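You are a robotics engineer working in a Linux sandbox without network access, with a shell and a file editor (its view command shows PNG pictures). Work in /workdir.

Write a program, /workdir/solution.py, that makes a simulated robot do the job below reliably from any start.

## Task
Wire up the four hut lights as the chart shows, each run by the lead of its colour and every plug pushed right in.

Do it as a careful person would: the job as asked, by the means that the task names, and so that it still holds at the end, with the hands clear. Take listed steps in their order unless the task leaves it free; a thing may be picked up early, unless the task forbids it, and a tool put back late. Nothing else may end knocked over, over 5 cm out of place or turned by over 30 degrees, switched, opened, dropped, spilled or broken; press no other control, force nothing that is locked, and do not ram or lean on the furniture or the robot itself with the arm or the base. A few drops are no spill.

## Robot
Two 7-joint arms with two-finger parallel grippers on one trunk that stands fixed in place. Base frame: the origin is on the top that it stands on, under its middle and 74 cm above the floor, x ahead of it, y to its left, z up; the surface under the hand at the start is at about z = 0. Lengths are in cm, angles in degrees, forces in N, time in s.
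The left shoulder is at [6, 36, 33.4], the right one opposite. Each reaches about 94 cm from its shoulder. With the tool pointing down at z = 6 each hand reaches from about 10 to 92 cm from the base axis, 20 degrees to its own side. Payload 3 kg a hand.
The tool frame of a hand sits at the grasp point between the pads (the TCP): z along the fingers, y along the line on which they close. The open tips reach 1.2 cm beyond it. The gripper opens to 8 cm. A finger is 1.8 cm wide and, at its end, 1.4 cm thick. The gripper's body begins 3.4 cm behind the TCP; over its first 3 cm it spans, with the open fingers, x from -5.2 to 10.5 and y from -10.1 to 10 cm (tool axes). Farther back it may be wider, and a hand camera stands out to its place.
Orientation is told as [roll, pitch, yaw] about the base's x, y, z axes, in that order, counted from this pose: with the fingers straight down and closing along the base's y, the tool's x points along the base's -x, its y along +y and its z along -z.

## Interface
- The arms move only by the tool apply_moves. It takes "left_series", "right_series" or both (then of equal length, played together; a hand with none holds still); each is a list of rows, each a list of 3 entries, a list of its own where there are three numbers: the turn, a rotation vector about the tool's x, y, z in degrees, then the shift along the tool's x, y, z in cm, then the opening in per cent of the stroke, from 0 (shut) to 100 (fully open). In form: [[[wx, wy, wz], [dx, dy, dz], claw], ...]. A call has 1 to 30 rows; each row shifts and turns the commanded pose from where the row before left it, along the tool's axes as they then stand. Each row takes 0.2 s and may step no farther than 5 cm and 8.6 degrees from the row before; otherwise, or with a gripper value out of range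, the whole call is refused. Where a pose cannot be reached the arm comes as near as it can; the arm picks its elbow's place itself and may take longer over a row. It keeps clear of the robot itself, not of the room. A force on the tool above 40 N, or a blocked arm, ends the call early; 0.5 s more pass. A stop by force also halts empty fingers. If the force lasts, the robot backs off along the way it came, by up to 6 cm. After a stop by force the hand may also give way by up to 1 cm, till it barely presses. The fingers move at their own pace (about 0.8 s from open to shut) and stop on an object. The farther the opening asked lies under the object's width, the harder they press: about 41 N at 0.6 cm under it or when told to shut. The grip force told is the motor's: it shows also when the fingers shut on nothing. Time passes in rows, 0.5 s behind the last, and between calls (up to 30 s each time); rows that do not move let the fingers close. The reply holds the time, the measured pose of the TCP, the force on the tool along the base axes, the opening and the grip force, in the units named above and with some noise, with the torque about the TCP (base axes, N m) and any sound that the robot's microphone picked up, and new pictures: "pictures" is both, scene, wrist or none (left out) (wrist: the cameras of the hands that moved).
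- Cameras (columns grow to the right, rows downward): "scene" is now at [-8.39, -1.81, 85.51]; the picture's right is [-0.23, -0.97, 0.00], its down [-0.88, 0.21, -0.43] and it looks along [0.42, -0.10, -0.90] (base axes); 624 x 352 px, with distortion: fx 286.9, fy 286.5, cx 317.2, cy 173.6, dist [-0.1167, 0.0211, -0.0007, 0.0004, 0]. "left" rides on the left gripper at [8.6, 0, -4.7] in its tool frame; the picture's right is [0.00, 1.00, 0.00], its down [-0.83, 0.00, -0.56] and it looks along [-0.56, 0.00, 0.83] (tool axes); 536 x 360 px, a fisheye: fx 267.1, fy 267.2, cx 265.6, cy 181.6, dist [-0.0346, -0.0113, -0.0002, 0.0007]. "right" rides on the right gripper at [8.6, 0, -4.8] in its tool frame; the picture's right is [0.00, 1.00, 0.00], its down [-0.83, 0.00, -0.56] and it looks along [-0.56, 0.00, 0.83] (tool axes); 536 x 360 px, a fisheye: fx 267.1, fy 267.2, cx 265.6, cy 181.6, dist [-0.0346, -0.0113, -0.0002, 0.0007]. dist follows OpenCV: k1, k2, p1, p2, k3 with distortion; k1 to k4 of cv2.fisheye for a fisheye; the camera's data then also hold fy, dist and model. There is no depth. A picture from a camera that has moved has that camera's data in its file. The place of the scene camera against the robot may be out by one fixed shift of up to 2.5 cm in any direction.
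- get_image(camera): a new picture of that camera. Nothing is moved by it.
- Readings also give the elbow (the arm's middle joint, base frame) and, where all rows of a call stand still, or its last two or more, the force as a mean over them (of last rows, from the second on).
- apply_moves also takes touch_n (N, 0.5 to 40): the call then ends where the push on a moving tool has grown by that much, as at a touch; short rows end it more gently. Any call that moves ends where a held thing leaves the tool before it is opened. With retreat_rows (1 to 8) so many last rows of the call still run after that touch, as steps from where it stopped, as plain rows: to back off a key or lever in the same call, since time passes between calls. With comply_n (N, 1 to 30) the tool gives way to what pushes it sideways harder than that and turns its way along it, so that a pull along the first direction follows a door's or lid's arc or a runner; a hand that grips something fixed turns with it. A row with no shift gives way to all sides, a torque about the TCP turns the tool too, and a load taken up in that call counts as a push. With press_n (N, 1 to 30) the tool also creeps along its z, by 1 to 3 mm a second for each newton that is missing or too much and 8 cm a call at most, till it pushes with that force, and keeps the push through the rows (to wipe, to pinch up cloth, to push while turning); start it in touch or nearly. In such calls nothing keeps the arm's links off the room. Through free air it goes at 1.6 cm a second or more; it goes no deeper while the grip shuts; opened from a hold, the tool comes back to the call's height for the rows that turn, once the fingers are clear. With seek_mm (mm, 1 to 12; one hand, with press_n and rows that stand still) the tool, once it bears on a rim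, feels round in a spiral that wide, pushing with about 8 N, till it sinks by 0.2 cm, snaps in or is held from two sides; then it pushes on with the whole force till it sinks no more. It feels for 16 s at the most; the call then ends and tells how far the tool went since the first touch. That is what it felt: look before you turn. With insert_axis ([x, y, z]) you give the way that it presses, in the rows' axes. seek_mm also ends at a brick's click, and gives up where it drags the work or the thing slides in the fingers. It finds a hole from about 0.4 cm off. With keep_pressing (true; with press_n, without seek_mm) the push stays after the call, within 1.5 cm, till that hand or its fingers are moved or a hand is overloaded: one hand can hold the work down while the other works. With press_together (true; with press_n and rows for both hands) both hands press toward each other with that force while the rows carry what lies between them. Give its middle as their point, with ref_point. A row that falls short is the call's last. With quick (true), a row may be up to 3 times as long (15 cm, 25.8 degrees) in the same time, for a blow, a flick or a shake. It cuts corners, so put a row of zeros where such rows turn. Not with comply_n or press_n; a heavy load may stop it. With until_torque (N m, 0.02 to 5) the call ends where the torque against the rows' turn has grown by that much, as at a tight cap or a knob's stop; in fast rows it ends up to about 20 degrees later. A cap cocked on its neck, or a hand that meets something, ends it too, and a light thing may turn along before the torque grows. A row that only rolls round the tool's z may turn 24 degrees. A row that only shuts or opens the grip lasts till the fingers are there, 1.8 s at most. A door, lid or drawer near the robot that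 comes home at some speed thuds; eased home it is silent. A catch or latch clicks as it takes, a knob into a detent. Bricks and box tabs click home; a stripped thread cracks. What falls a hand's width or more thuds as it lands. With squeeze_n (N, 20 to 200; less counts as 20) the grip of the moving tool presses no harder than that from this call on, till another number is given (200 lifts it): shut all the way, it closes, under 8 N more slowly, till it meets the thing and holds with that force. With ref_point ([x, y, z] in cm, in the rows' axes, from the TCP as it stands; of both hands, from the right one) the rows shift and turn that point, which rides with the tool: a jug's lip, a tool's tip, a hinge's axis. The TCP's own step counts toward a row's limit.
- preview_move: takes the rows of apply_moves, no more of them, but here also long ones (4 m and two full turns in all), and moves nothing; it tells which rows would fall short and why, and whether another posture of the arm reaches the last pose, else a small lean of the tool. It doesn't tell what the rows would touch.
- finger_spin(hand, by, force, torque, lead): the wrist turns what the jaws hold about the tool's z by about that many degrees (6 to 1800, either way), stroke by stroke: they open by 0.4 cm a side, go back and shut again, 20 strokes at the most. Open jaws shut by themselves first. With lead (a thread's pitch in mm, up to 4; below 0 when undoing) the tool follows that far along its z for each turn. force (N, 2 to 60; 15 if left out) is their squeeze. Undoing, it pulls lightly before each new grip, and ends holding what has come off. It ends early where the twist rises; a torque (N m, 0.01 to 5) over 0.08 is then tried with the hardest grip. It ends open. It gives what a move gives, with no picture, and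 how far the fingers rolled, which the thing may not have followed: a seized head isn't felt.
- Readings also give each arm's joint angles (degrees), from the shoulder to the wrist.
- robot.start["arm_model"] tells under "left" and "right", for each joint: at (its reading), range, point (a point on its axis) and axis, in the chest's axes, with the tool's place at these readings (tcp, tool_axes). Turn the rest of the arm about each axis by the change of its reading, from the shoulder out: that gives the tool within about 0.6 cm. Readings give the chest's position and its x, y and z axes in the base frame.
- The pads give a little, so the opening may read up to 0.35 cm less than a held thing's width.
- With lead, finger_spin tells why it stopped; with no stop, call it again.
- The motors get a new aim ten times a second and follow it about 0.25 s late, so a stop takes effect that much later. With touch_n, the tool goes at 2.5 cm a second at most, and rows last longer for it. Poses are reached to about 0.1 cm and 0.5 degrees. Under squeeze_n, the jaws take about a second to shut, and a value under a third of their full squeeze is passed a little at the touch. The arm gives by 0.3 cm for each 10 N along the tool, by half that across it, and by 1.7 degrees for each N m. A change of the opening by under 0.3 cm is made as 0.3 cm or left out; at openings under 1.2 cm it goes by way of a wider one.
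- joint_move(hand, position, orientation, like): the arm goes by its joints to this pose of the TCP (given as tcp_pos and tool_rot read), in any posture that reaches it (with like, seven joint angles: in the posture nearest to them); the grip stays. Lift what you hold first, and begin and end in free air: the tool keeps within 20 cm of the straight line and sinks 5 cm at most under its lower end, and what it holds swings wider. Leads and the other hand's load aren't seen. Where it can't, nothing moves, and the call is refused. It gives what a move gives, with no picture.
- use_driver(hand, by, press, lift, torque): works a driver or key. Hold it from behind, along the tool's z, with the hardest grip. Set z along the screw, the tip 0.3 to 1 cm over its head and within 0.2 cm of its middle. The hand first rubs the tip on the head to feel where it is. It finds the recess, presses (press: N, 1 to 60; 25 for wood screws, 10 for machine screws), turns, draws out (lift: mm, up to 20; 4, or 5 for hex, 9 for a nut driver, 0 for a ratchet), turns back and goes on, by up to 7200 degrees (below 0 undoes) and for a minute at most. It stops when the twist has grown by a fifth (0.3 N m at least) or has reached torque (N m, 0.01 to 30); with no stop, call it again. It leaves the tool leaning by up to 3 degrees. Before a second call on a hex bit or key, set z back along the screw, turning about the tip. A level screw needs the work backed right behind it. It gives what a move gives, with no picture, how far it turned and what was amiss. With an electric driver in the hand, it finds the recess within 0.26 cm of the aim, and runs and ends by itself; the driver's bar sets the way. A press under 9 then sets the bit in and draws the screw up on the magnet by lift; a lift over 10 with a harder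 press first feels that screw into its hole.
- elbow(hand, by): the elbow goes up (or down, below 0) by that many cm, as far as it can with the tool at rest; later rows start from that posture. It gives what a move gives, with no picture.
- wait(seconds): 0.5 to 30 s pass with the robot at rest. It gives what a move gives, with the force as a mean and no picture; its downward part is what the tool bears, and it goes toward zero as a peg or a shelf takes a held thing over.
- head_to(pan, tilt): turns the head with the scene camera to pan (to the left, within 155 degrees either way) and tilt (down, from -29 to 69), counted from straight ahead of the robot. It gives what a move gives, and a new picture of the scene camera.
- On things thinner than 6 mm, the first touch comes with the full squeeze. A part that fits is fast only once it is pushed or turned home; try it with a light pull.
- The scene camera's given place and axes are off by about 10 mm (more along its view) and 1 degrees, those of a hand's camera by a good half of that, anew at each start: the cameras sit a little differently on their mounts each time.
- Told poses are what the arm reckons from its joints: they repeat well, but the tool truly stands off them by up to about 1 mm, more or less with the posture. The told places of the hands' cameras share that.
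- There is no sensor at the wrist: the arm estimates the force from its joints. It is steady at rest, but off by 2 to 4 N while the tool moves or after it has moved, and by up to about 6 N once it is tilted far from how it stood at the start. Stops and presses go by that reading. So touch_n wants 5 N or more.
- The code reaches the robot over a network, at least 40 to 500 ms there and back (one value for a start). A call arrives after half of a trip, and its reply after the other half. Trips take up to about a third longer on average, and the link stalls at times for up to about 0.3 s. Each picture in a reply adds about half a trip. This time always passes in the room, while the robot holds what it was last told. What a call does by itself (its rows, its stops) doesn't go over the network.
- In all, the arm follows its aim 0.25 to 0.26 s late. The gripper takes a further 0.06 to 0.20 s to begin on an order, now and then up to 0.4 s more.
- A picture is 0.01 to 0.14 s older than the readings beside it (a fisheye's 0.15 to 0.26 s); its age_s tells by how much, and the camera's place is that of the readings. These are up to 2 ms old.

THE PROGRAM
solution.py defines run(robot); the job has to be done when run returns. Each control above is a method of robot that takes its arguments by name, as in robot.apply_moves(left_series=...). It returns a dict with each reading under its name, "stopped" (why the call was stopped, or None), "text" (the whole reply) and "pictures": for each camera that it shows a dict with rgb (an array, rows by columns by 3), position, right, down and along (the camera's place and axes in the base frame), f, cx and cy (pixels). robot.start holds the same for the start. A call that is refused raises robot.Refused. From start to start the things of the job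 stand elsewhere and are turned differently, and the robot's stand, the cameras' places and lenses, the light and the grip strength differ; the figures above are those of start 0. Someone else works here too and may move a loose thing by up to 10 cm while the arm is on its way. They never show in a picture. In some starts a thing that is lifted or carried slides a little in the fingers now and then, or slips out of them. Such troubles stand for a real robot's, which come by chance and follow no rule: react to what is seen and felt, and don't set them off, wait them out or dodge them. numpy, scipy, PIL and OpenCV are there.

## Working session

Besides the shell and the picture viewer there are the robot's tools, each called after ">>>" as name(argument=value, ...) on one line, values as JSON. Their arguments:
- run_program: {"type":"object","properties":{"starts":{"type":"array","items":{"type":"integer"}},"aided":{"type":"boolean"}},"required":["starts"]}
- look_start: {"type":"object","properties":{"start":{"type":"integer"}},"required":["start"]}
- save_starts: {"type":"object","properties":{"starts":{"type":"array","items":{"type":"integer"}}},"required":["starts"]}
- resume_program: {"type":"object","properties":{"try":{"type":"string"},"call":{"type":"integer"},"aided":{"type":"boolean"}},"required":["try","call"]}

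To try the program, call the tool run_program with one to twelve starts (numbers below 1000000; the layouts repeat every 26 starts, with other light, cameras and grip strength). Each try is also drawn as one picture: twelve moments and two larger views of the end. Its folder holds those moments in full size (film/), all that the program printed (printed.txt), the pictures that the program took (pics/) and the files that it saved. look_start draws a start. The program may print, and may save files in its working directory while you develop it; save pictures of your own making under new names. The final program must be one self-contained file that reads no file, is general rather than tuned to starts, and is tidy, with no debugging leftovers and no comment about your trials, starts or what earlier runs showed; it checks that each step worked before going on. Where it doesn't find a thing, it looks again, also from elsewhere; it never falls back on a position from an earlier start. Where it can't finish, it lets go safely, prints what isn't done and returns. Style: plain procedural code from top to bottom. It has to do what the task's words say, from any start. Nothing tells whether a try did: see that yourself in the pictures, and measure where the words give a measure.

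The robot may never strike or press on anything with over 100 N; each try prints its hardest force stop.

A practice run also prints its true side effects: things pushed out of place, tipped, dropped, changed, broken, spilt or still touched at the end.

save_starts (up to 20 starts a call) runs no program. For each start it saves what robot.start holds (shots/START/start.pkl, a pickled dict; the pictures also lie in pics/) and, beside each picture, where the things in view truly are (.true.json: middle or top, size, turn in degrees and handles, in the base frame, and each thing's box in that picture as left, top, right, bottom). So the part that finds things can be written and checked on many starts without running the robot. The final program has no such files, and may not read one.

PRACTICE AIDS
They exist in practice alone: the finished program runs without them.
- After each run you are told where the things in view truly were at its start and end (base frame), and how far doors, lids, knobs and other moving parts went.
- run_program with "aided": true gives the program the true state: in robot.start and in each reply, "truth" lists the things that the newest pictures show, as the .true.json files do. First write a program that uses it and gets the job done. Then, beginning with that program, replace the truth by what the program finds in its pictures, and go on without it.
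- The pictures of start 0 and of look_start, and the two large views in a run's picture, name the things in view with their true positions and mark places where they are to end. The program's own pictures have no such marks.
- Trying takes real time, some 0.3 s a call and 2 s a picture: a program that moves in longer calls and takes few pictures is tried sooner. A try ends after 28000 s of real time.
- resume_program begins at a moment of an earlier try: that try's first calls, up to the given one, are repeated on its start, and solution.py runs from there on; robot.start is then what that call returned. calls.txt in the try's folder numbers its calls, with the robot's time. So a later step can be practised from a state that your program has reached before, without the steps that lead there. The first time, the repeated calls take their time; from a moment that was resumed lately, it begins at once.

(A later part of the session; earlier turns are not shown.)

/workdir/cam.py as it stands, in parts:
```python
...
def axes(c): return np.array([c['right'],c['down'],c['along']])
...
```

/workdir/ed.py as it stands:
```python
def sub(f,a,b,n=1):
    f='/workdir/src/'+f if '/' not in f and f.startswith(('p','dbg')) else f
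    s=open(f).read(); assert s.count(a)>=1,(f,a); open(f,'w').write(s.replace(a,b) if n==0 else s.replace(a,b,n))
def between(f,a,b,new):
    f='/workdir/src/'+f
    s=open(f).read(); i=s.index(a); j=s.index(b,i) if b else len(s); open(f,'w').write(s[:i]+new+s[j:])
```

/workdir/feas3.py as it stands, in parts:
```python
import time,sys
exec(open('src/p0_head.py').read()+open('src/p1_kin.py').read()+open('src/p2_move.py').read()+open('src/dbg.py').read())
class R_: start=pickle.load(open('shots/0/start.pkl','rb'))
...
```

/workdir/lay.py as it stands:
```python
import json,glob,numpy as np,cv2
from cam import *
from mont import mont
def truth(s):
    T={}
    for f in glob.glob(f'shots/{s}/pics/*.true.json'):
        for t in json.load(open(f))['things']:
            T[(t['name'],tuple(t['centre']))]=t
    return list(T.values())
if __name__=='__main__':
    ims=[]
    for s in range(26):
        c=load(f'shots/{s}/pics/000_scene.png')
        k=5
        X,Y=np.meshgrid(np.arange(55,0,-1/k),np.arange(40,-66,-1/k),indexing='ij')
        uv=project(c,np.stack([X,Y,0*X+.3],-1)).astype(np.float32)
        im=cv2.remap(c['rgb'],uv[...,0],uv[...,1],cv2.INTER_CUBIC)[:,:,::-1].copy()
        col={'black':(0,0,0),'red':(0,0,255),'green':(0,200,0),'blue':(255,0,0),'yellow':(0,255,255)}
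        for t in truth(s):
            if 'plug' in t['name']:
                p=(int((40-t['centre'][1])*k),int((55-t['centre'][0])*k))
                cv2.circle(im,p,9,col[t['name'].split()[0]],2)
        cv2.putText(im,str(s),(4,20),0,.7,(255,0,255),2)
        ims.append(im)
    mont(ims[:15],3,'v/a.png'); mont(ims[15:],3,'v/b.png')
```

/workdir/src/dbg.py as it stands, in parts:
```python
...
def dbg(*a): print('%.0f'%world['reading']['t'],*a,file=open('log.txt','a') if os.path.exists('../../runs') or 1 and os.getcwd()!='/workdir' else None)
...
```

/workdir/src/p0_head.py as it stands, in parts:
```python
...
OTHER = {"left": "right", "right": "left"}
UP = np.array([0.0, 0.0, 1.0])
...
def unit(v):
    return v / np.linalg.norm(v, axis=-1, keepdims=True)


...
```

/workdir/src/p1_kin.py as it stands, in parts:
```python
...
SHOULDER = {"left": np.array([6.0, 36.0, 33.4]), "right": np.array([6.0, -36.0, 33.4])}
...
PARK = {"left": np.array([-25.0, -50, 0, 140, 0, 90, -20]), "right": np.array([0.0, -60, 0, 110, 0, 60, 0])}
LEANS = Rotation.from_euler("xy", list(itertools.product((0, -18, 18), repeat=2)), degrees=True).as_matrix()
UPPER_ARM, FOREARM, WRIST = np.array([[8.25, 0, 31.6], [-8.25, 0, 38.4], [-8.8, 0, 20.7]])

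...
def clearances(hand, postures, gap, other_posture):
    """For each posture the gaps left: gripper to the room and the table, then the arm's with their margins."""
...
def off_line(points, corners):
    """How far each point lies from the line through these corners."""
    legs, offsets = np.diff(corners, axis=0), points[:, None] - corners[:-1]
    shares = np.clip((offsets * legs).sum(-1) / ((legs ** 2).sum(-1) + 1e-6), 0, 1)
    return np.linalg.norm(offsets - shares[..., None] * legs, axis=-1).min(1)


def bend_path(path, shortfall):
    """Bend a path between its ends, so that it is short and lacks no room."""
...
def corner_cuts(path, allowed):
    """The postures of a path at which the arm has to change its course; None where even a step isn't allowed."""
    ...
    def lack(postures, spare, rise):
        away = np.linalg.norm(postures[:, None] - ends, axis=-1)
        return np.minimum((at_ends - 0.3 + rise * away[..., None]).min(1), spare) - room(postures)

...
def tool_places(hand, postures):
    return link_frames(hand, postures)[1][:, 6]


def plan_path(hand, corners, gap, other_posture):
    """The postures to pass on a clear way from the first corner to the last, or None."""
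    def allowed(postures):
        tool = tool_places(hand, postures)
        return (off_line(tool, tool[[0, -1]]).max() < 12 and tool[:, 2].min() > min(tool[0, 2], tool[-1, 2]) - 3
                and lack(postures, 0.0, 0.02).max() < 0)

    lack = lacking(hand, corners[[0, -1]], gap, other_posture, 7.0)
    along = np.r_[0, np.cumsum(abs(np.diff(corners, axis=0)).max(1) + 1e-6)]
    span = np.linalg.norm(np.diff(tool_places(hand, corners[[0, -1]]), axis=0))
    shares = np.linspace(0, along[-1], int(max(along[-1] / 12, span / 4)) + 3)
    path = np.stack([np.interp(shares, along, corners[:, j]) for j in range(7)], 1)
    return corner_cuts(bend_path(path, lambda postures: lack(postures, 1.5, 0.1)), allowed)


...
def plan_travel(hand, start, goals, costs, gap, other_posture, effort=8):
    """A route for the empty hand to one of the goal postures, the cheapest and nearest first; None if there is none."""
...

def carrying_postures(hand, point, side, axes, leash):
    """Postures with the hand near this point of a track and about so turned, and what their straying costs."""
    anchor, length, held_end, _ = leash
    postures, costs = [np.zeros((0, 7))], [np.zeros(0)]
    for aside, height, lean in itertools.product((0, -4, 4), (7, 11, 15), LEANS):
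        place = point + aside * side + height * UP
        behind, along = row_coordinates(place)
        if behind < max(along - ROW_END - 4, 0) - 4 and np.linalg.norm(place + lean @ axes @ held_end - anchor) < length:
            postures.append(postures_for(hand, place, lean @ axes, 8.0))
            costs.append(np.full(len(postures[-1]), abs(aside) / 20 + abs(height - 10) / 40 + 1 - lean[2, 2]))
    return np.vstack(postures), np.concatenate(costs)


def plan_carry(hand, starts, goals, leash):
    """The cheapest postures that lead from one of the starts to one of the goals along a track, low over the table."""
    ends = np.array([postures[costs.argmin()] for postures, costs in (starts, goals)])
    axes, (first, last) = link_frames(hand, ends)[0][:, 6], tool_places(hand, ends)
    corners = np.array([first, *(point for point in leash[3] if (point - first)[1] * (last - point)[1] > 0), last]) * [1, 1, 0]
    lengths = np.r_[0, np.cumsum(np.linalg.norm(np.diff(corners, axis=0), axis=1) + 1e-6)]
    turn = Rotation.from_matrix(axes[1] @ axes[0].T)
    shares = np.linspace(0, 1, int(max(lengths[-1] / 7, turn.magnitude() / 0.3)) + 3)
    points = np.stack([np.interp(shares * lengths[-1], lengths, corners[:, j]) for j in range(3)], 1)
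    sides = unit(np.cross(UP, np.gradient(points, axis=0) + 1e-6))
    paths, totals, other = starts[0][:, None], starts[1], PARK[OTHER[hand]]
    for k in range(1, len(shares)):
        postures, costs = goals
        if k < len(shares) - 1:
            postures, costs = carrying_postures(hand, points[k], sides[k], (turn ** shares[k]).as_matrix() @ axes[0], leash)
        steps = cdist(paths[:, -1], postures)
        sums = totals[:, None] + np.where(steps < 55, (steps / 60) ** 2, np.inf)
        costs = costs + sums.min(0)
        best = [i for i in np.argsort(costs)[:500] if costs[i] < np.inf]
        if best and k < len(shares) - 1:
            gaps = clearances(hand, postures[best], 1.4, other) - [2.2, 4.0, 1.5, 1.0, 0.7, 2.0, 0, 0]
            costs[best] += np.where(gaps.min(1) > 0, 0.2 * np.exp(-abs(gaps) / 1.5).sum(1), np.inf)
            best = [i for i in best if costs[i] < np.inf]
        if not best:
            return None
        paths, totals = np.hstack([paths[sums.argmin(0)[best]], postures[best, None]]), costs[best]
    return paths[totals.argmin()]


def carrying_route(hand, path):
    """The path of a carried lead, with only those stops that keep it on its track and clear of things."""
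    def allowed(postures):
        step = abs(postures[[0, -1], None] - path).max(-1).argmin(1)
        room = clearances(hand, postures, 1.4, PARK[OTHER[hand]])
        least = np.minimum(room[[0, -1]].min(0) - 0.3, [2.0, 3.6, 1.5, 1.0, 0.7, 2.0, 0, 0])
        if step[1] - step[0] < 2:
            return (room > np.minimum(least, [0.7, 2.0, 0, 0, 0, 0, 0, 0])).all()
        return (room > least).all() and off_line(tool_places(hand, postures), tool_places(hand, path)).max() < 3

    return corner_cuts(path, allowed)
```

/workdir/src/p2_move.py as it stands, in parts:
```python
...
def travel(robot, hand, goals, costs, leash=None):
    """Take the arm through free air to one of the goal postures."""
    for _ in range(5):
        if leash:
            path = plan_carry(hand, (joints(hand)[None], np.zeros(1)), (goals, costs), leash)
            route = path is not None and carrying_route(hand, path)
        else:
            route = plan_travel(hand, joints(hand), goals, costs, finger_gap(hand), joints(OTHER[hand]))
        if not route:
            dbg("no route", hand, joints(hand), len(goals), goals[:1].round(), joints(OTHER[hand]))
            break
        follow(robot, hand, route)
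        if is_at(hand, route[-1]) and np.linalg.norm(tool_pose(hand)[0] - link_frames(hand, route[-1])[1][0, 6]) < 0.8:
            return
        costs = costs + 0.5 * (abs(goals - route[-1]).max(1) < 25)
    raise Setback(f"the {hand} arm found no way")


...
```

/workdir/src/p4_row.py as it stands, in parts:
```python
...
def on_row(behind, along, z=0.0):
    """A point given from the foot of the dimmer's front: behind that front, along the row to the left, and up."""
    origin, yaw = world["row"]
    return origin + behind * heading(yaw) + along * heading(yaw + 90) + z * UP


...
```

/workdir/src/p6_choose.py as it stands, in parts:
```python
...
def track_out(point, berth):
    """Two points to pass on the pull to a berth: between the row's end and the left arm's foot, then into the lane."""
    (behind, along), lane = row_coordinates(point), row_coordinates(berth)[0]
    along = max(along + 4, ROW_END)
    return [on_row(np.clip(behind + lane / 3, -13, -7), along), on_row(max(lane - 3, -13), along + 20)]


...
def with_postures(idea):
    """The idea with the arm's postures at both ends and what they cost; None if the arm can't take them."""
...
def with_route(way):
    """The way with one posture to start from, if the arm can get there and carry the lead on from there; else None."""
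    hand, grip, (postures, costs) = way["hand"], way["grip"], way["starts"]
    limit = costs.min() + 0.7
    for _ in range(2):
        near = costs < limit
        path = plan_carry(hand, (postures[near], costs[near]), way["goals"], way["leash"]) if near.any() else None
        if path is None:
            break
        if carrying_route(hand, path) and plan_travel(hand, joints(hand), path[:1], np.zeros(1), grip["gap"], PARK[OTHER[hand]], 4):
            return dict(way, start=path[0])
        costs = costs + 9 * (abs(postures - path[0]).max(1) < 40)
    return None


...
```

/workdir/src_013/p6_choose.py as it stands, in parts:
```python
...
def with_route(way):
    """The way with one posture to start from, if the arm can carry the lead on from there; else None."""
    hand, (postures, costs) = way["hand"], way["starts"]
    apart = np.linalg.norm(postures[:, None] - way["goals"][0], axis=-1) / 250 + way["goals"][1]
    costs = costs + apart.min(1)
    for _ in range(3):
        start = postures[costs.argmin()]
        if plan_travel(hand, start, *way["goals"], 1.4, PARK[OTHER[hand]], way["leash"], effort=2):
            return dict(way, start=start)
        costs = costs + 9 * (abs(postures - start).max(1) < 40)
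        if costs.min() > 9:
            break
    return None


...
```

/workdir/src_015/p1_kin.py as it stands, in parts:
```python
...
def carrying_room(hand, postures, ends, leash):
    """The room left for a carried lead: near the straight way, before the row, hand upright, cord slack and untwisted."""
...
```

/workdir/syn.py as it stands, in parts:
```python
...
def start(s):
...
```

```bash
cd /workdir; cat > sc2.py <<'E'
from syn import *
import syn
G=syn.__dict__
leads=start(6)
old=G['bend_path'];oldl=G['lacking']
def lk(*a):
    G['L']=oldl(*a);return G['L']
G['lacking']=lk
def bp(path,sf):
    p=old(path,sf);s=sf(p)
    qs=np.vstack([np.linspace(a,b,6) for a,b in zip(p,p[1:])]);l=G['L'](qs,0,.02)
    i=np.unravel_index(l.argmax(),l.shape);print('  worst node',s.max().round(1),'edge',l.max().round(2),i[0]/6,i[1],len(p),tool_places('left',qs[i[0]])[0].round(), abs(np.diff(p,axis=0)).max(1).round()[-6:])
    return p
G['bend_path']=bp
for P,yaw,tilt,gap,berth in (((26.1,8.9),90,8,2.4,on_row(-6,99)),((22.5,20.2),91,30,2.4,on_row(-6,111)),((37,17.2),0,30,5.8,on_row(8,105))):
    P=np.array([*P,.7]);g=dict(point=P,yaw=yaw,tilt=tilt,gap=gap,tips=.33,things=[],part='plug',plug=dict(colour='red',yaw=90))
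    w=with_postures(dict(grip=g,hand='left',socket=None,spot=berth+.7*UP,far=True,cost=0,leash=(np.zeros(3),1000,np.zeros(3),track_out(P,berth))))
    path=plan_carry('left',w['starts'],w['goals'],w['leash']);print(P,path is not None and (path[0].round(),carrying_route('left',path) is not None,clearances('left',path[0],gap,PARK['right']).round(1)))
    if path is not None:print('to', plan_travel('left',PARK['left'],path[:1],np.zeros(1),gap,PARK['right'],effort=4) is not None)
E
python sc2.py
```

```text
[26.1  8.9  0.7] (array([-45., -24., 113., 158.,  46.,  27., 115.]), True, array([[  3.5,   5.3,   6.3,   4.1,   3.9,  24.4,   1. , 496.5]]))
  worst node 0.1 edge -0.3 15.833333333333334 1 17 [26.  8.  7.] [8. 8. 8. 8. 8. 9.]
to True
[22.5 20.2  0.7] (array([  87.,    5.,  -30.,  164.,  -21.,   39., -193.]), True, array([[  6.9,   4.7,   7.8,   8.1,   9.5,  23.7,   3.3, 523.6]]))
  worst node 0.3 edge -0.05 4.333333333333333 2 17 [34. 40. 33.] [11. 11. 11. 11. 11. 11.]
to True
[37.  17.2  0.7] (array([ -66.,   67.,   75.,  169., -131.,   73.,  113.]), True, array([[  3.7,   4.7,   8.5,  17.5,   3.3,  34.7,   1.6, 504.6]]))
  worst node 0.3 edge 1.2 11.5 0 15 [38. 25. 14.] [10. 10. 10. 21. 13. 10.]
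  worst node 3.9 edge 2.84 1.6666666666666667 2 18 [29. 50. 36.] [ 9.  9. 10. 10. 10.  9.]
  worst node 5.6 edge 4.69 10.166666666666666 0 15 [42. 32. 10.] [11. 15. 17. 14. 12. 12.]
  worst node 0.3 edge 1.27 2.5 2 19 [30. 48. 34.] [10. 10. 10. 10. 10. 10.]
to False
```

```bash
cd /workdir; python - <<'E'
from ed import *
sub('p1_kin.py','''    return corner_cuts(bend_path(path, lambda postures: lack(postures, 1.5, 0.1)), allowed)
''','''    for _ in range(2):
        path = bend_path(path, lambda postures: lack(postures, 1.5, 0.1))
        route = corner_cuts(path, allowed)
        if route or lack(path, 0.0, 0.02).max() > 0:
            return route
        path = (np.repeat(path, 2, axis=0)[1:] + np.repeat(path, 2, axis=0)[:-1]) / 2
    return None
''')
sub('p6_choose.py','''        if path is None:
            break
''','''        if path is None:
            dbg("no carry")
            break
        if not carrying_route(hand, path): dbg("no cuts")
''')
E
sh mk.sh; (python syn.py $(seq 0 12) > /tmp/s1.txt &  python syn.py $(seq 13 25) > /tmp/s2.txt; wait); cat /tmp/s1.txt /tmp/s2.txt | grep -v rest | sed 's/^0 TURN//; s/tips.*cost//; s/  */ /g' | cut -c1-120 | awk '/^start/{printf "\n%s:",$0; next} /no route/{printf " [NR %s]",$5; next} /no carry/{printf " (nc)"; next} /no cuts/{printf " (cuts)"; next} /none/{printf " NONE"; next} {match($0,/turn.*/); printf " | %s %s %s",$2,($0~/cord/?"CORD":""),substr($0,RSTART+5)}' | sed 's/ tilt /\//g; s/ cpu /,/g'
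```

```text
start 0: | yellow  -180/-12 2.17,1.3 (nc) [NR black] | black  -180/8 2.75,1.8 | red  -160/8 3.24,1.1 | blue  -90/30 4.29,0.7 | green  0/8 1.70,2.3
start 1: | yellow  -40/8 2.60,0.9 (nc) [NR red] | red  -180/8 2.82,1.7 | black  40/-12 3.19,1.3 | blue  160/-12 3.52,1.0 | green CORD 30/30 1.24,3.2
start 2: | yellow  160/-12 2.60,1.4 | red  -180/-12 2.67,1.1 (nc) [NR black] | black  -180/8 2.70,1.6 | blue  -180/30 3.33,0.6 | green CORD 151/-12 0.87,2.1
start 3: | yellow  160/-12 2.51,1.2 (nc) [NR black] | black  -180/-12 2.52,1.2 | red  20/8 3.64,1.3 | blue  -90/30 4.39,0.7 | green  20/30 1.95,0.8
start 4: (nc) [NR black] | black  -180/8 2.78,1.5 (nc) [NR yellow] | yellow  -90/8 3.15,1.5 | red  40/-12 3.18,1.3 | blue  160/-12 3.69,1.1 | green CORD 1/-12 1.38,5.6
start 5: (nc) [NR black] | black  -180/-12 2.37,1.5 (nc) [NR yellow] | red  0/30 3.40,1.4 (nc) [NR yellow] | yellow  -60/30 3.60,1.1 | blue  40/-12 3.97,1.0 | green CORD 179/8 2.24,5.0
start 6: | black  -180/-12 2.45,1.2 | red  0/30 2.95,1.0 | yellow  -90/8 3.06,1.5 | blue  -40/30 3.95,0.7 | green CORD 3/30 1.86,2.7
start 7: | yellow  -60/8 2.86,1.0 | black  -90/8 3.05,1.4 | red  20/30 3.49,1.4 | blue  160/-12 3.46,1.3 | green  0/8 1.27,0.7
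start 8: (nc) [NR yellow] | yellow  -180/-12 2.46,1.7 (nc) [NR black] (nc) [NR red] | red  20/30 3.30,1.5 (nc) [NR black] (nc) [NR blue] | blue  40/-12 4.11,1.6 (nc) [NR black] (cuts) (cuts) [NR black] (nc) [NR black] (nc) [NR black] (cuts) (nc) [NR black] | black  60/30 9.09,3.7
start 9: | black  -180/-12 2.64,1.1 | yellow  160/-12 2.70,2.0 | blue  40/-12 4.08,1.0 | red  60/30 4.80,4.0 | green CORD 30/30 2.00,20.1
start 10: (nc) [NR black] | yellow  -40/30 2.62,1.4 (nc) [NR black] | black  -180/8 2.64,1.6 | red  0/30 2.98,0.9 (nc) [NR blue] | blue  40/-12 3.95,1.7 | green CORD -180/-12 2.19,6.6
start 11: | black  -180/-12 2.38,0.9 (nc) [NR yellow] | red  0/30 3.26,1.4 (nc) [NR yellow] | blue  -90/30 4.69,0.9 (nc) [NR yellow] | yellow CORD 0/8 9.19,1.3
start 12: (nc) [NR black] | black  -180/8 2.46,1.9 | yellow  140/-12 2.59,1.0 (nc) [NR red] | red  -140/8 3.67,1.4 (nc) [NR blue] (nc) [NR blue] | blue  -90/8 4.41,1.1 | green CORD 1/8 1.64,2.1
start 13: | red  160/-12 2.74,1.3 (nc) [NR black] | black  -180/8 2.62,1.9 | yellow  -90/30 3.62,1.0 (nc) [NR blue] | blue CORD 180/-12 4.91,1.5 | green  20/30 1.69,3.5
start 14: | yellow  160/-12 2.33,1.3 | red  -180/30 2.67,0.8 (nc) [NR black] | black  -180/-12 3.01,1.8 (nc) [NR blue] | blue  0/30 3.63,1.1 | green CORD 0/30 1.47,9.4
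start 15: (nc) [NR yellow] | yellow  -120/8 2.80,2.4 | red  160/-12 2.67,1.2 | blue  -180/8 3.33,0.5 | black CORD 0/30 4.45,1.1 | green CORD 130/8 1.39,12.7
start 16: | black  0/30 2.68,0.9 | yellow  -90/30 3.15,1.6 | red  0/30 3.19,1.1 | blue  -20/30 3.59,0.7 | green  20/8 1.53,0.7
start 17: | yellow  -40/30 2.76,1.3 (nc) [NR black] | black  -180/-12 2.78,2.2 | red  -20/30 3.12,1.6 (nc) [NR blue] | blue  -60/30 4.11,0.9 | green CORD -129/-12 0.85,1.4
start 18: | yellow  140/-12 2.95,1.4 | black  -90/8 3.11,1.6 | red  -180/8 3.50,1.4 | blue  140/-12 3.76,0.8 | green CORD 4/30 1.98,2.3
start 19: | yellow  -180/-12 2.15,1.2 (nc) [NR black] | black  -180/-12 2.42,1.5 | red  0/30 3.50,1.1 (nc) [NR blue] | blue  40/-12 4.14,1.2 | green CORD -31/8 0.78,4.2
start 20: (nc) [NR red] | red  -120/30 2.94,1.2 | yellow  -90/8 3.36,0.7 (nc) [NR black] | black  -180/8 2.75,1.2 | blue  -90/30 4.34,0.8 | green CORD -178/-12 1.78,5.0
start 21: (nc) [NR black] | black  -180/8 2.46,1.9 (nc) [NR red] | red  -180/8 2.75,1.6 | yellow  -120/30 2.92,1.0 | blue  -180/30 3.44,1.3 | green  0/8 1.93,1.0
start 22: | yellow  -160/8 2.82,1.0 | black  -90/30 3.03,1.0 | red  -180/-12 3.12,1.2 (nc) [NR blue] (nc) [NR blue] | blue  -120/8 4.35,1.0 | green CORD 180/-12 2.13,4.6
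start 23: | yellow  -180/-12 2.08,0.8 | black  -180/-12 2.63,0.9 | red  0/30 3.15,1.1 | blue  -180/30 3.64,0.7 | green CORD -180/8 1.63,8.1
start 24: | yellow  -40/8 3.02,1.0 (nc) [NR black] | red  120/-12 3.52,1.3 (nc) [NR black] | blue  40/-12 3.95,1.1 (nc) [NR black] | black  60/30 9.47,2.0
start 25: (nc) [NR yellow] (nc) [NR yellow] | yellow  140/-12 2.82,1.6 (nc) [NR black] | black  -180/-12 3.12,2.1 | red  20/8 3.55,1.5 | blue  -160/30 4.41,0.6 | green  0/30 1.49,4.9
```

```bash
cd /workdir; cat > sc2.py <<'E'
from syn import *
import syn
G=syn.__dict__
leads=start(6)
src=open('src/p1_kin.py').read();src=src[src.index('def plan_carry'):src.index('def carrying_route')]
exec(src.replace('''        if not best:
''','''        print(k,len(shares),points[k].round(),len(postures),len(best),postures[min(best,key=lambda i:costs[i])].round() if best else steps.min().round())
        if not best:
'''),G)
for P,yaw,tilt,gap,berth in (((26.1,8.9),90,8,2.4,on_row(-6,99)),((37,17.2),0,30,5.8,on_row(8,105))):
    P=np.array([*P,.7]);g=dict(point=P,yaw=yaw,tilt=tilt,gap=gap,tips=.33,things=[],part='plug',plug=dict(colour='red',yaw=90))
    w=with_postures(dict(grip=g,hand='left',socket=None,spot=berth+.7*UP,far=True,cost=0,leash=(np.zeros(3),1000,np.zeros(3),track_out(P,berth))))
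    q,c=w['starts'];n=c<c.min()+.7;print(q[c.argmin()].round(),n.sum())
    path=G['plan_carry']('left',(q[n],c[n]),w['goals'],w['leash'])
E
python sc2.py
```

```text
[  -1.   11.   49.  159.  -36.   24. -187.] 23
1 14 [26. 14.  0.] 1989 161 [   7.   -7.   53.  164.  -35.   41. -177.]
2 14 [26. 20.  0.] 1788 152 [ -57.   64.   92.  162.  -74.   91. -169.]
3 14 [27. 26.  0.] 1523 87 [ -73.   69.   94.  169.  -80.   96. -177.]
4 14 [28. 32.  0.] 1518 116 [ -84.   59.   93.  164.  -68.   91. -201.]
5 14 [29. 37.  0.] 1644 153 [ -96.   82.   82.  168. -105.  105. -201.]
6 14 [30. 43.  0.] 1983 316 [ -19.   10.  -12.  150. -156.  -28. -145.]
7 14 [31. 49.  0.] 2442 367 [ -28.   20.  -13.  144. -151.  -26. -161.]
8 14 [31. 55.  0.] 2900 416 [-128.  -31.   99.  150. -151.  -14. -145.]
9 14 [32. 61.  0.] 3215 415 [-143.  -30.  101.  147. -139.  -13. -169.]
10 14 [32. 67.  0.] 3139 289 [-151.  -29.  101.  138. -146.  -19. -169.]
11 14 [33. 73.  0.] 2770 189 [   1.   30.  -56.  129. -150.  -15. -169.]
12 14 [33. 79.  0.] 2536 134 [ -12.   34.  -50.  119. -146.  -18. -177.]
13 14 [33. 85.  0.] 68 0 251.0
[  64.    9.  -30.  158. -131.   16. -195.] 19
1 14 [33. 23.  0.] 1421 44 [  67.    3.  -42.  165. -143.   18. -193.]
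2 14 [35. 28.  0.] 1304 50 [  71.    8.  -62.  151. -156.  -14. -193.]
3 14 [38. 33.  0.] 1691 11 [  81.    6.  -82.  147. -160.  -22. -201.]
4 14 [42. 39.  0.] 2223 3 [  85.   16.  -83.  154. -161.    6. -201.]
5 14 [44. 44.  0.] 4031 0 25.0
```

```bash
cd /workdir; python - <<'E'
from ed import *
sub('p1_kin.py','''LEANS = Rotation.from_euler("xy", list(itertools.product((0, -18, 18), repeat=2)), degrees=True).as_matrix()
''','')
sub('p1_kin.py','''    for aside, height, lean in itertools.product((0, -4, 4), (7, 11, 15), LEANS):
''','''    outward = unit((point - SHOULDER[hand]) * [1, 1, 0])
    leans = Rotation.from_rotvec([tuck * np.cross(UP, outward) + roll * outward
                                  for tuck in (0, 15, 30, -15) for roll in (0, -18, 18)], degrees=True).as_matrix()
    for aside, height, lean in itertools.product((0, -4, 4), (7, 11, 15), leans):
''')
sub('p6_choose.py','limit = costs.min() + 0.7','limit = costs.min() + 1.3')
sub('p6_choose.py','np.clip(behind + lane / 3, -13, -7)','np.clip(behind + lane / 3, -10.5, -7.5)')
sub('p6_choose.py','max(lane - 3, -13)','max(lane - 3, -11)')
E
cat > sy.sh <<'E'
sh mk.sh; (OMP_NUM_THREADS=1 python syn.py $(seq 0 12) > /tmp/s1.txt &  OMP_NUM_THREADS=1 python syn.py $(seq 13 25) > /tmp/s2.txt; wait); cat /tmp/s1.txt /tmp/s2.txt | sed 's/^0 TURN//; s/tips.*cost//; s/  */ /g' | cut -c1-120 | awk '/^start/{printf "\n%s:",$0; next} /rest/{printf " >%s%s",$2,$3;next} /no route/{printf " [NR %s]",$5; next} /no carry/{printf " (nc)"; next} /no cuts/{printf " (cuts)"; next} /none/{printf " NONE"; next} {match($0,/turn.*/); printf " | %s %s %s",$2,($0~/cord/?"CORD":""),substr($0,RSTART+5)}' | sed 's/ tilt /\//g; s/ cpu /,/g; s/\.\]//g; s/>\[/>/g'
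E
sh sy.sh
```

```text
start 0: | yellow  -180/-12 2.17,1.3 >44.38 | black  0/8 2.70,1.1 >31.33 | red  -160/8 3.24,1.3 >36.47 | blue  -90/30 4.29,0.8 >27.26 | green  0/8 1.68,2.2
start 1: | yellow  -40/8 2.60,1.2 >43.39 (nc) [NR red] | red  -180/8 2.82,2.1 >31.46 | black  40/-12 3.19,1.4 >36.35 | blue  160/-12 3.52,1.5 >28.25 | green CORD 30/30 1.25,3.3
start 2: | yellow  160/-12 2.60,1.6 >43.38 | red  -180/-12 2.67,1.2 >38.44 (nc) [NR black] | black  -180/8 2.70,1.7 >31.34 | blue  -180/30 3.33,0.7 >30.30 | green CORD 151/-12 0.87,2.4
start 3: | yellow  160/-12 2.51,1.5 >41.39 (nc) [NR black] | black  -180/-12 2.52,1.7 >36.32 | red  20/8 3.64,1.5 >30.45 | blue  -90/30 4.39,0.8 >30.27 | green  20/30 1.95,0.9
start 4: (nc) [NR black] | black  -180/8 2.78,1.8 >31.34 (nc) [NR yellow] | yellow  -90/8 3.15,1.8 >42.40 | red  40/-12 3.18,1.4 >38.47 (cuts) | blue  160/-12 3.69,1.9 >28.25 | green CORD 1/-12 1.38,5.5
start 5: | black  0/8 2.44,1.1
start 13: | red  160/-12 2.74,1.2 >36.44 (nc) [NR black] | black  -180/8 2.62,1.9 >31.34 | yellow  -90/30 3.62,1.3 >42.40 | blue  -90/30 4.25,1.0 >28.26 | green  20/30 1.69,3.5
start 14: | yellow  160/-12 2.33,1.3 >43.33 | red  -180/30 2.67,1.0 >36.44 (nc) [NR black] | black  -180/-12 3.01,2.0 >31.27 | blue  -20/30 3.55,1.0 >31.19 | green CORD 0/30 1.48,10.0
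start 15: | yellow  -120/30 2.74,2.5 >42.43 | red  160/-12 2.67,1.4 >38.44 | blue  -180/8 3.33,0.9 >31.28 | black CORD 0/30 4.45,1.1 >31.35 | green CORD 130/8 1.40,13.8
start 16: | black  0/30 2.68,1.0 >36.30 | yellow  -90/30 3.15,1.8 >42.40 | red  0/30 3.19,1.3 >29.42 | blue  -20/30 3.59,0.6 >27.23 | green  20/8 1.53,0.8
start 17: | yellow  -40/30 2.76,1.6 >42.36 (nc) [NR black] | black  -180/-12 2.78,2.6 >32.32 | red  -20/30 3.12,1.8 >38.42 | blue  -140/30 3.91,0.8 >28.30 | green CORD -129/-12 0.85,1.9
start 18: | yellow  140/-12 2.95,2.1 >37.38 | black  -90/8 3.11,1.7 >42.34 | red  -180/8 3.50,1.5 >34.46 | blue  140/-12 3.76,1.2 >28.25 | green CORD 4/30 1.98,2.2
start 19: | yellow  -180/-12 2.15,1.0 >43.43 | black  0/8 2.53,0.9 >35.38 | red  0/30 3.50,1.2 >31.47 (nc) [NR blue] | blue  40/-12 4.14,1.4 >28.33 | green CORD -31/8 0.78,4.5
start 20: (nc) [NR red] | red  -120/30 2.94,2.0 >40.48 | yellow  -90/8 3.36,1.2 >38.40 (nc) [NR black] | black  -180/8 2.75,1.9 >31.34 | blue  -90/30 4.34,0.9 >28.26 | green CORD -178/-12 1.78,5.3
start 21: (nc) [NR black] | black  -180/8 2.46,2.3 >36.30 (nc) [NR red] | red  -180/8 2.75,2.1 >30.41 | yellow  -120/30 2.92,1.6 >43.38 | blue  -180/30 3.44,2.9 >29.25 | green  0/8 1.93,1.1
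start 22: | yellow  -160/8 2.82,1.2 >39.40 | black  -90/30 3.03,1.2 >41.34 | red  -180/-12 3.12,1.2 >32.44 (nc) [NR blue] | blue  -40/30 3.95,0.9 >29.23 | green CORD 1/30 1.89,1.8
start 23: | yellow  -180/-12 2.08,1.4 >42.38 | black  -180/-12 2.63,1.1 >36.32 | red  0/30 3.15,1.6 >31.42 | blue  -180/30 3.64,0.8 >28.30 | green CORD -180/8 1.63,8.5
start 24: | yellow  -40/8 3.02,1.2 >36.39 | black  -90/30 2.97,1.3 >41.34 | red  120/-12 3.52,1.3 >30.44 | blue  40/-12 3.95,1.3 >29.28 | green  0/8 1.87,0.7
start 25: (nc) [NR yellow] (nc) [NR yellow] | yellow  140/-12 2.82,2.2 >38.43 (nc) [NR black] | black  -180/-12 3.12,2.6 >27.37 | red  20/8 3.55,1.5 >35.50 | blue  -160/30 4.41,0.7 >23.35 | green  0/30 1.49,4.5Traceback (most recent call last):
  File "/workdir/syn.py", line 40, in <module>
    qs=np.vstack([np.linspace(a,b,8) for a,b in zip([w['start']]+route,route)])
                                                    ~~~~~~~~~~~~^~~~~~
TypeError: can only concatenate list (not "NoneType") to list
```

```bash
cd /workdir; python - <<'E'
from ed import *
between('p1_kin.py','''    paths, totals, other = starts''',None,'''    paths, totals = starts[0][:, None], starts[1]
    for k in range(1, len(shares)):
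        postures, costs = goals
        if k < len(shares) - 1:
            postures, costs = carrying_postures(hand, points[k], sides[k], (turn ** shares[k]).as_matrix() @ axes[0], leash)
        steps = cdist(paths[:, -1], postures)
        sums = totals[:, None] + np.where(steps < 55, (steps / 60) ** 2, np.inf)
        costs = costs + sums.min(0)
        best = [i for i in np.argsort(costs)[:400] if costs[i] < np.inf]
        if not best:
            return None
        paths = np.hstack([paths[sums.argmin(0)[best]], postures[best, None]])
        before, between, after = carrying_room(hand, np.linspace(paths[:, -2], paths[:, -1], 3))
        keep = (between > np.minimum(np.minimum(before, after), 0) - 0.5).all(1) & ((after > 0).all(1) | (k == len(shares) - 1))
        paths, totals = paths[keep], (costs[best] + 0.2 * np.exp(-abs(after) / 1.5).sum(1))[keep]
        if not keep.any():
            return None
    return paths[totals.argmin()]


def carrying_route(hand, path):
    """The path of a carried lead, with only those stops that keep it on its track and clear of things."""
    def allowed(postures):
        room = carrying_room(hand, postures)
        return (np.ptp(cdist(postures[[0, -1]], path).argmin(1)) < 2
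                or ((room > np.minimum(room[[0, -1]].min(0), 0) - 0.3).all()
                    and off_line(tool_places(hand, postures), tool_places(hand, path)).max() < 3))

    return corner_cuts(path, allowed)
''')
sub('p1_kin.py','def carrying_postures','''def carrying_room(hand, postures):
    """The clearances that are to spare while a lead is carried."""
    gaps = clearances(hand, postures.reshape(-1, 7), 1.4, PARK[OTHER[hand]]) - [2.2, 4.0, 1.5, 1.0, 0.7, 2.0, 0, 0]
    return gaps.reshape(*postures.shape[:-1], -1)


def carrying_postures''')
sub('p6_choose.py','''        if not carrying_route(hand, path): dbg("no cuts")
''','')
sub('p6_choose.py','if carrying_route(hand, path) and plan_travel','if plan_travel')
sub('p2_move.py','route = path is not None and carrying_route(hand, path)','route = None if path is None else carrying_route(hand, path)')
E
sh sy.sh
```

```text
start 0: | yellow  -180/-12 2.17,2.1 >44.38 (nc) [NR black] | black  -180/8 2.75,3.1 >31.34 | red  -160/8 3.24,1.8 >36.47 | blue  -90/30 4.29,1.2 >27.26 | green  0/8 1.68,2.3
start 1: | yellow  -40/8 2.60,1.8 >43.39 (nc) [NR red] | red  -180/8 2.82,3.3 >31.46 | black  40/-12 3.19,1.5 >36.35 | blue  160/-12 3.52,1.5 >28.25 | green CORD 30/30 1.25,2.7
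start 2: | yellow  160/-12 2.60,1.6 >43.38 | red  -180/-12 2.67,1.4 >38.44 (nc) [NR black] | black  -180/8 2.70,2.3 >31.34 | blue  -180/30 3.33,0.9 >30.30 | green CORD 151/-12 0.87,2.2
start 3: | yellow  160/-12 2.51,1.4 >41.39 (nc) [NR black] | black  -180/-12 2.52,2.5 >36.32 | red  20/8 3.64,2.0 >30.45 | blue  -90/30 4.39,1.3 >30.27 | green  20/30 1.95,1.1
start 4: (nc) [NR black] | black  -180/8 2.78,3.0 >31.34 (nc) [NR yellow] | yellow  -90/8 3.15,2.8 >42.40 | red  40/-12 3.18,2.2 >38.47 | blue  160/-12 3.69,1.8 >28.25 | green CORD 1/-12 1.38,5.3
start 5: (nc) [NR black] | black  -180/-12 2.37,2.5 >36.32 | yellow  -90/30 2.98,2.1 >41.40 | red  0/30 3.40,1.6 >31.42 | blue  40/-12 3.97,1.4 >28.28 | green CORD 179/8 2.24,4.9
start 6: | black  -180/-12 2.45,2.0 >36.32 | red  0/30 2.95,1.5 >31.42 | yellow  -90/8 3.06,2.1 >43.40 | blue  -40/30 3.95,1.1 >31.24 | green CORD 3/30 1.86,3.3
start 7: | yellow  -60/8 2.86,1.8 >36.39 | black  -90/8 3.05,2.1 >43.34 | red  20/30 3.49,1.6 >31.42 | blue  160/-12 3.46,1.7 >29.25 | green  0/8 1.60,1.3
start 8: | yellow  0/8 2.53,1.5 >39.44 | black  -90/30 2.99,1.6 >41.39 | red  0/30 3.11,1.8 >31.47 | blue  -20/30 3.98,1.3 >29.28 | green  40/30 1.02,1.8
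start 9: | black  -180/-12 2.64,1.6 >32.32 | yellow  160/-12 2.70,1.7 >38.38 | blue  40/-12 4.08,1.2 >26.28 | red  60/30 4.80,4.0 >25.42 | green CORD 30/30 2.00,17.9
start 10: (nc) [NR black] | yellow  -40/30 2.62,2.5 >42.36 (nc) [NR black] | black  -180/8 2.64,2.2 >36.35 | red  0/30 2.98,1.4 >30.42 | blue  -20/30 3.76,1.3 >29.23 | green CORD -1/30 2.16,3.5
start 11: | black  -180/-12 2.38,1.4 >36.32 | yellow  -90/30 2.98,1.7 >42.40 | red  0/30 3.26,1.4 >29.42 (nc) [NR blue] | blue CORD 177/8 4.60,2.2 >29.29 | green CORD 130/8 0.91,5.4
start 12: (nc) [NR black] | black  -180/8 2.46,3.6 >38.34 | yellow  140/-12 2.59,1.9 >42.38 | red  -20/30 3.33,1.8 >31.42 (nc) [NR blue] (nc) [NR blue] | blue  -90/8 4.41,3.7 >29.27 | green CORD 1/8 1.64,2.5
start 13: | red  160/-12 2.74,2.0 >36.44 (nc) [NR black] | black  -180/8 2.62,3.2 >31.34 | yellow  -90/30 3.62,1.9 >42.40 | blue  -90/30 4.25,1.2 >28.26 | green  20/30 1.69,3.4
start 14: | yellow  160/-12 2.33,2.0 >43.33 | red  -180/30 2.67,1.5 >36.44 (nc) [NR black] | black  -180/-12 3.01,2.8 >31.27 | blue  -20/30 3.55,1.1 >31.19 | green CORD 0/30 1.48,8.4
start 15: | yellow  -120/30 2.74,3.1 >42.43 | red  160/-12 2.67,1.9 >38.44 | blue  -180/8 3.33,1.0 >31.28 | black CORD 0/30 4.45,1.8 >31.35 | green CORD 130/8 1.40,14.0
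start 16: | black  0/30 2.68,1.7 >36.30 | yellow  -90/30 3.15,2.6 >42.40 | red  0/30 3.19,1.6 >29.42 | blue  -20/30 3.59,1.0 >27.23 | green  20/8 1.53,0.8
start 17: | yellow  -40/30 2.76,1.9 >42.36 (nc) [NR black] | black  -180/-12 2.78,3.3 >32.32 | red  -20/30 3.12,1.9 >38.42 | blue  -140/30 3.91,1.1 >28.30 | green CORD -129/-12 0.85,1.9
start 18: | yellow  140/-12 2.95,2.4 >37.38 | black  -90/8 3.11,2.3 >42.34 | red  -180/8 3.50,1.7 >34.46 | blue  140/-12 3.76,1.6 >28.25 | green CORD 4/30 1.98,2.5
start 19: | yellow  -180/-12 2.15,1.9 >43.43 | black  0/8 2.53,1.6 >35.38 | red  0/30 3.50,1.9 >31.47 (nc) [NR blue] | blue  40/-12 4.14,1.8 >28.33 | green CORD -31/8 0.78,4.6
start 20: (nc) [NR red] | red  -120/30 2.94,3.0 >39.48 | yellow  -90/8 3.36,1.6 >38.40 (nc) [NR black] | black  -180/8 2.75,2.7 >31.34 | blue  -90/30 4.34,1.2 >28.26 | green CORD -178/-12 1.78,5.5
start 21: (nc) [NR black] | black  -180/8 2.46,3.4 >36.30 (nc) [NR red] | red  -180/8 2.75,3.0 >30.41 | yellow  -120/30 2.92,1.7 >43.38 | blue  -180/30 3.44,1.9 >29.25 | green  0/8 1.93,1.2
start 22: | yellow  -160/8 2.82,1.8 >39.40 | black  -90/30 3.03,1.8 >41.34 | red  -180/-12 3.12,1.8 >32.44 (nc) [NR blue] | blue  -40/30 3.95,1.2 >29.23 | green CORD 1/30 1.89,1.9
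start 23: | yellow  -180/-12 2.08,1.9 >42.38 | black  -180/-12 2.63,1.6 >36.32 | red  0/30 3.15,1.8 >31.42 | blue  -180/30 3.64,1.2 >28.30 | green CORD -180/8 1.63,8.2
start 24: | yellow  -40/8 3.02,2.0 >36.39 | black  -90/30 2.97,1.8 >41.34 | red  120/-12 3.52,2.2 >30.44 | blue  40/-12 3.95,1.9 >29.28 | green  0/8 1.87,0.7
start 25: (nc) [NR yellow] (nc) [NR yellow] | yellow  140/-12 2.82,2.5 >38.43 (nc) [NR black] | black  -180/-12 3.12,3.6 >27.37 | red  20/8 3.55,2.2 >35.50 | blue  -160/30 4.41,1.0 >23.35 | green  0/30 1.49,5.2
```

>>> run_program(starts=[0])

```text
start 0: the program ran to its end; ended at 1632 s after 1063 calls; force stops 0; side effects: none; picture: runs/016_start0/film.png
truly, at the start (base frame, cm): black lead middle [26.6, -17.6, 0.3]; black plug middle [26.1, 8.9, 0.7], turned 180.0 degrees; black plug middle [26.4, -44.0, 0.7], turned -1.0 degrees; yellow lead middle [35.3, -24.1, 0.3]; yellow plug middle [33.1, 2.4, 0.7], turned 3.0 degrees; yellow plug middle [37.6, -50.7, 0.7], turned -173.0 degrees; blue lead middle [31.3, -12.9, 0.3]; blue plug middle [36.8, 12.6, 0.7], turned 157.0 degrees; blue plug middle [29.9, -39.5, 0.7], turned -21.0 degrees; red lead middle [28.5, 0.0, 0.3]; red plug middle [32.7, 26.2, 0.7], turned -26.0 degrees; red plug middle [24.4, -26.2, 0.7], turned 178.0 degrees; green lead middle [21.1, -14.3, 0.3]; green plug middle [19.6, 12.3, 0.7], turned -2.0 degrees; green plug middle [22.6, -40.8, 0.7], turned -171.0 degrees; wiring chart middle [60.2, -7.2, 13.3], turned -85.0 degrees
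truly, at the end (base frame, cm): black lead middle [24.5, -1.0, 0.8]; black plug middle [38.1, 2.0, 2.6], turned 91.0 degrees; black plug middle [38.1, -5.5, 2.6], turned -97.0 degrees; yellow lead middle [24.8, 0.8, 1.0]; yellow plug middle [38.1, 11.0, 2.6], turned 90.0 degrees; yellow plug middle [38.1, -9.5, 2.6], turned -135.0 degrees; blue lead middle [26.1, -28.1, 1.3]; blue plug middle [38.1, -13.5, 2.6], turned 88.0 degrees; blue plug middle [38.1, -43.5, 2.7], turned 98.0 degrees; red lead middle [28.2, 1.7, 1.7]; red plug middle [38.1, 20.0, 2.6], turned 90.0 degrees; red plug middle [38.1, -17.5, 2.6], turned 90.0 degrees; green lead middle [24.3, -27.3, 0.9]; green plug middle [38.1, -21.5, 2.6], turned 88.0 degrees; green plug middle [38.1, -33.5, 2.6], turned 87.0 degrees
seated 10 missing set() turns 30 tried 20
```

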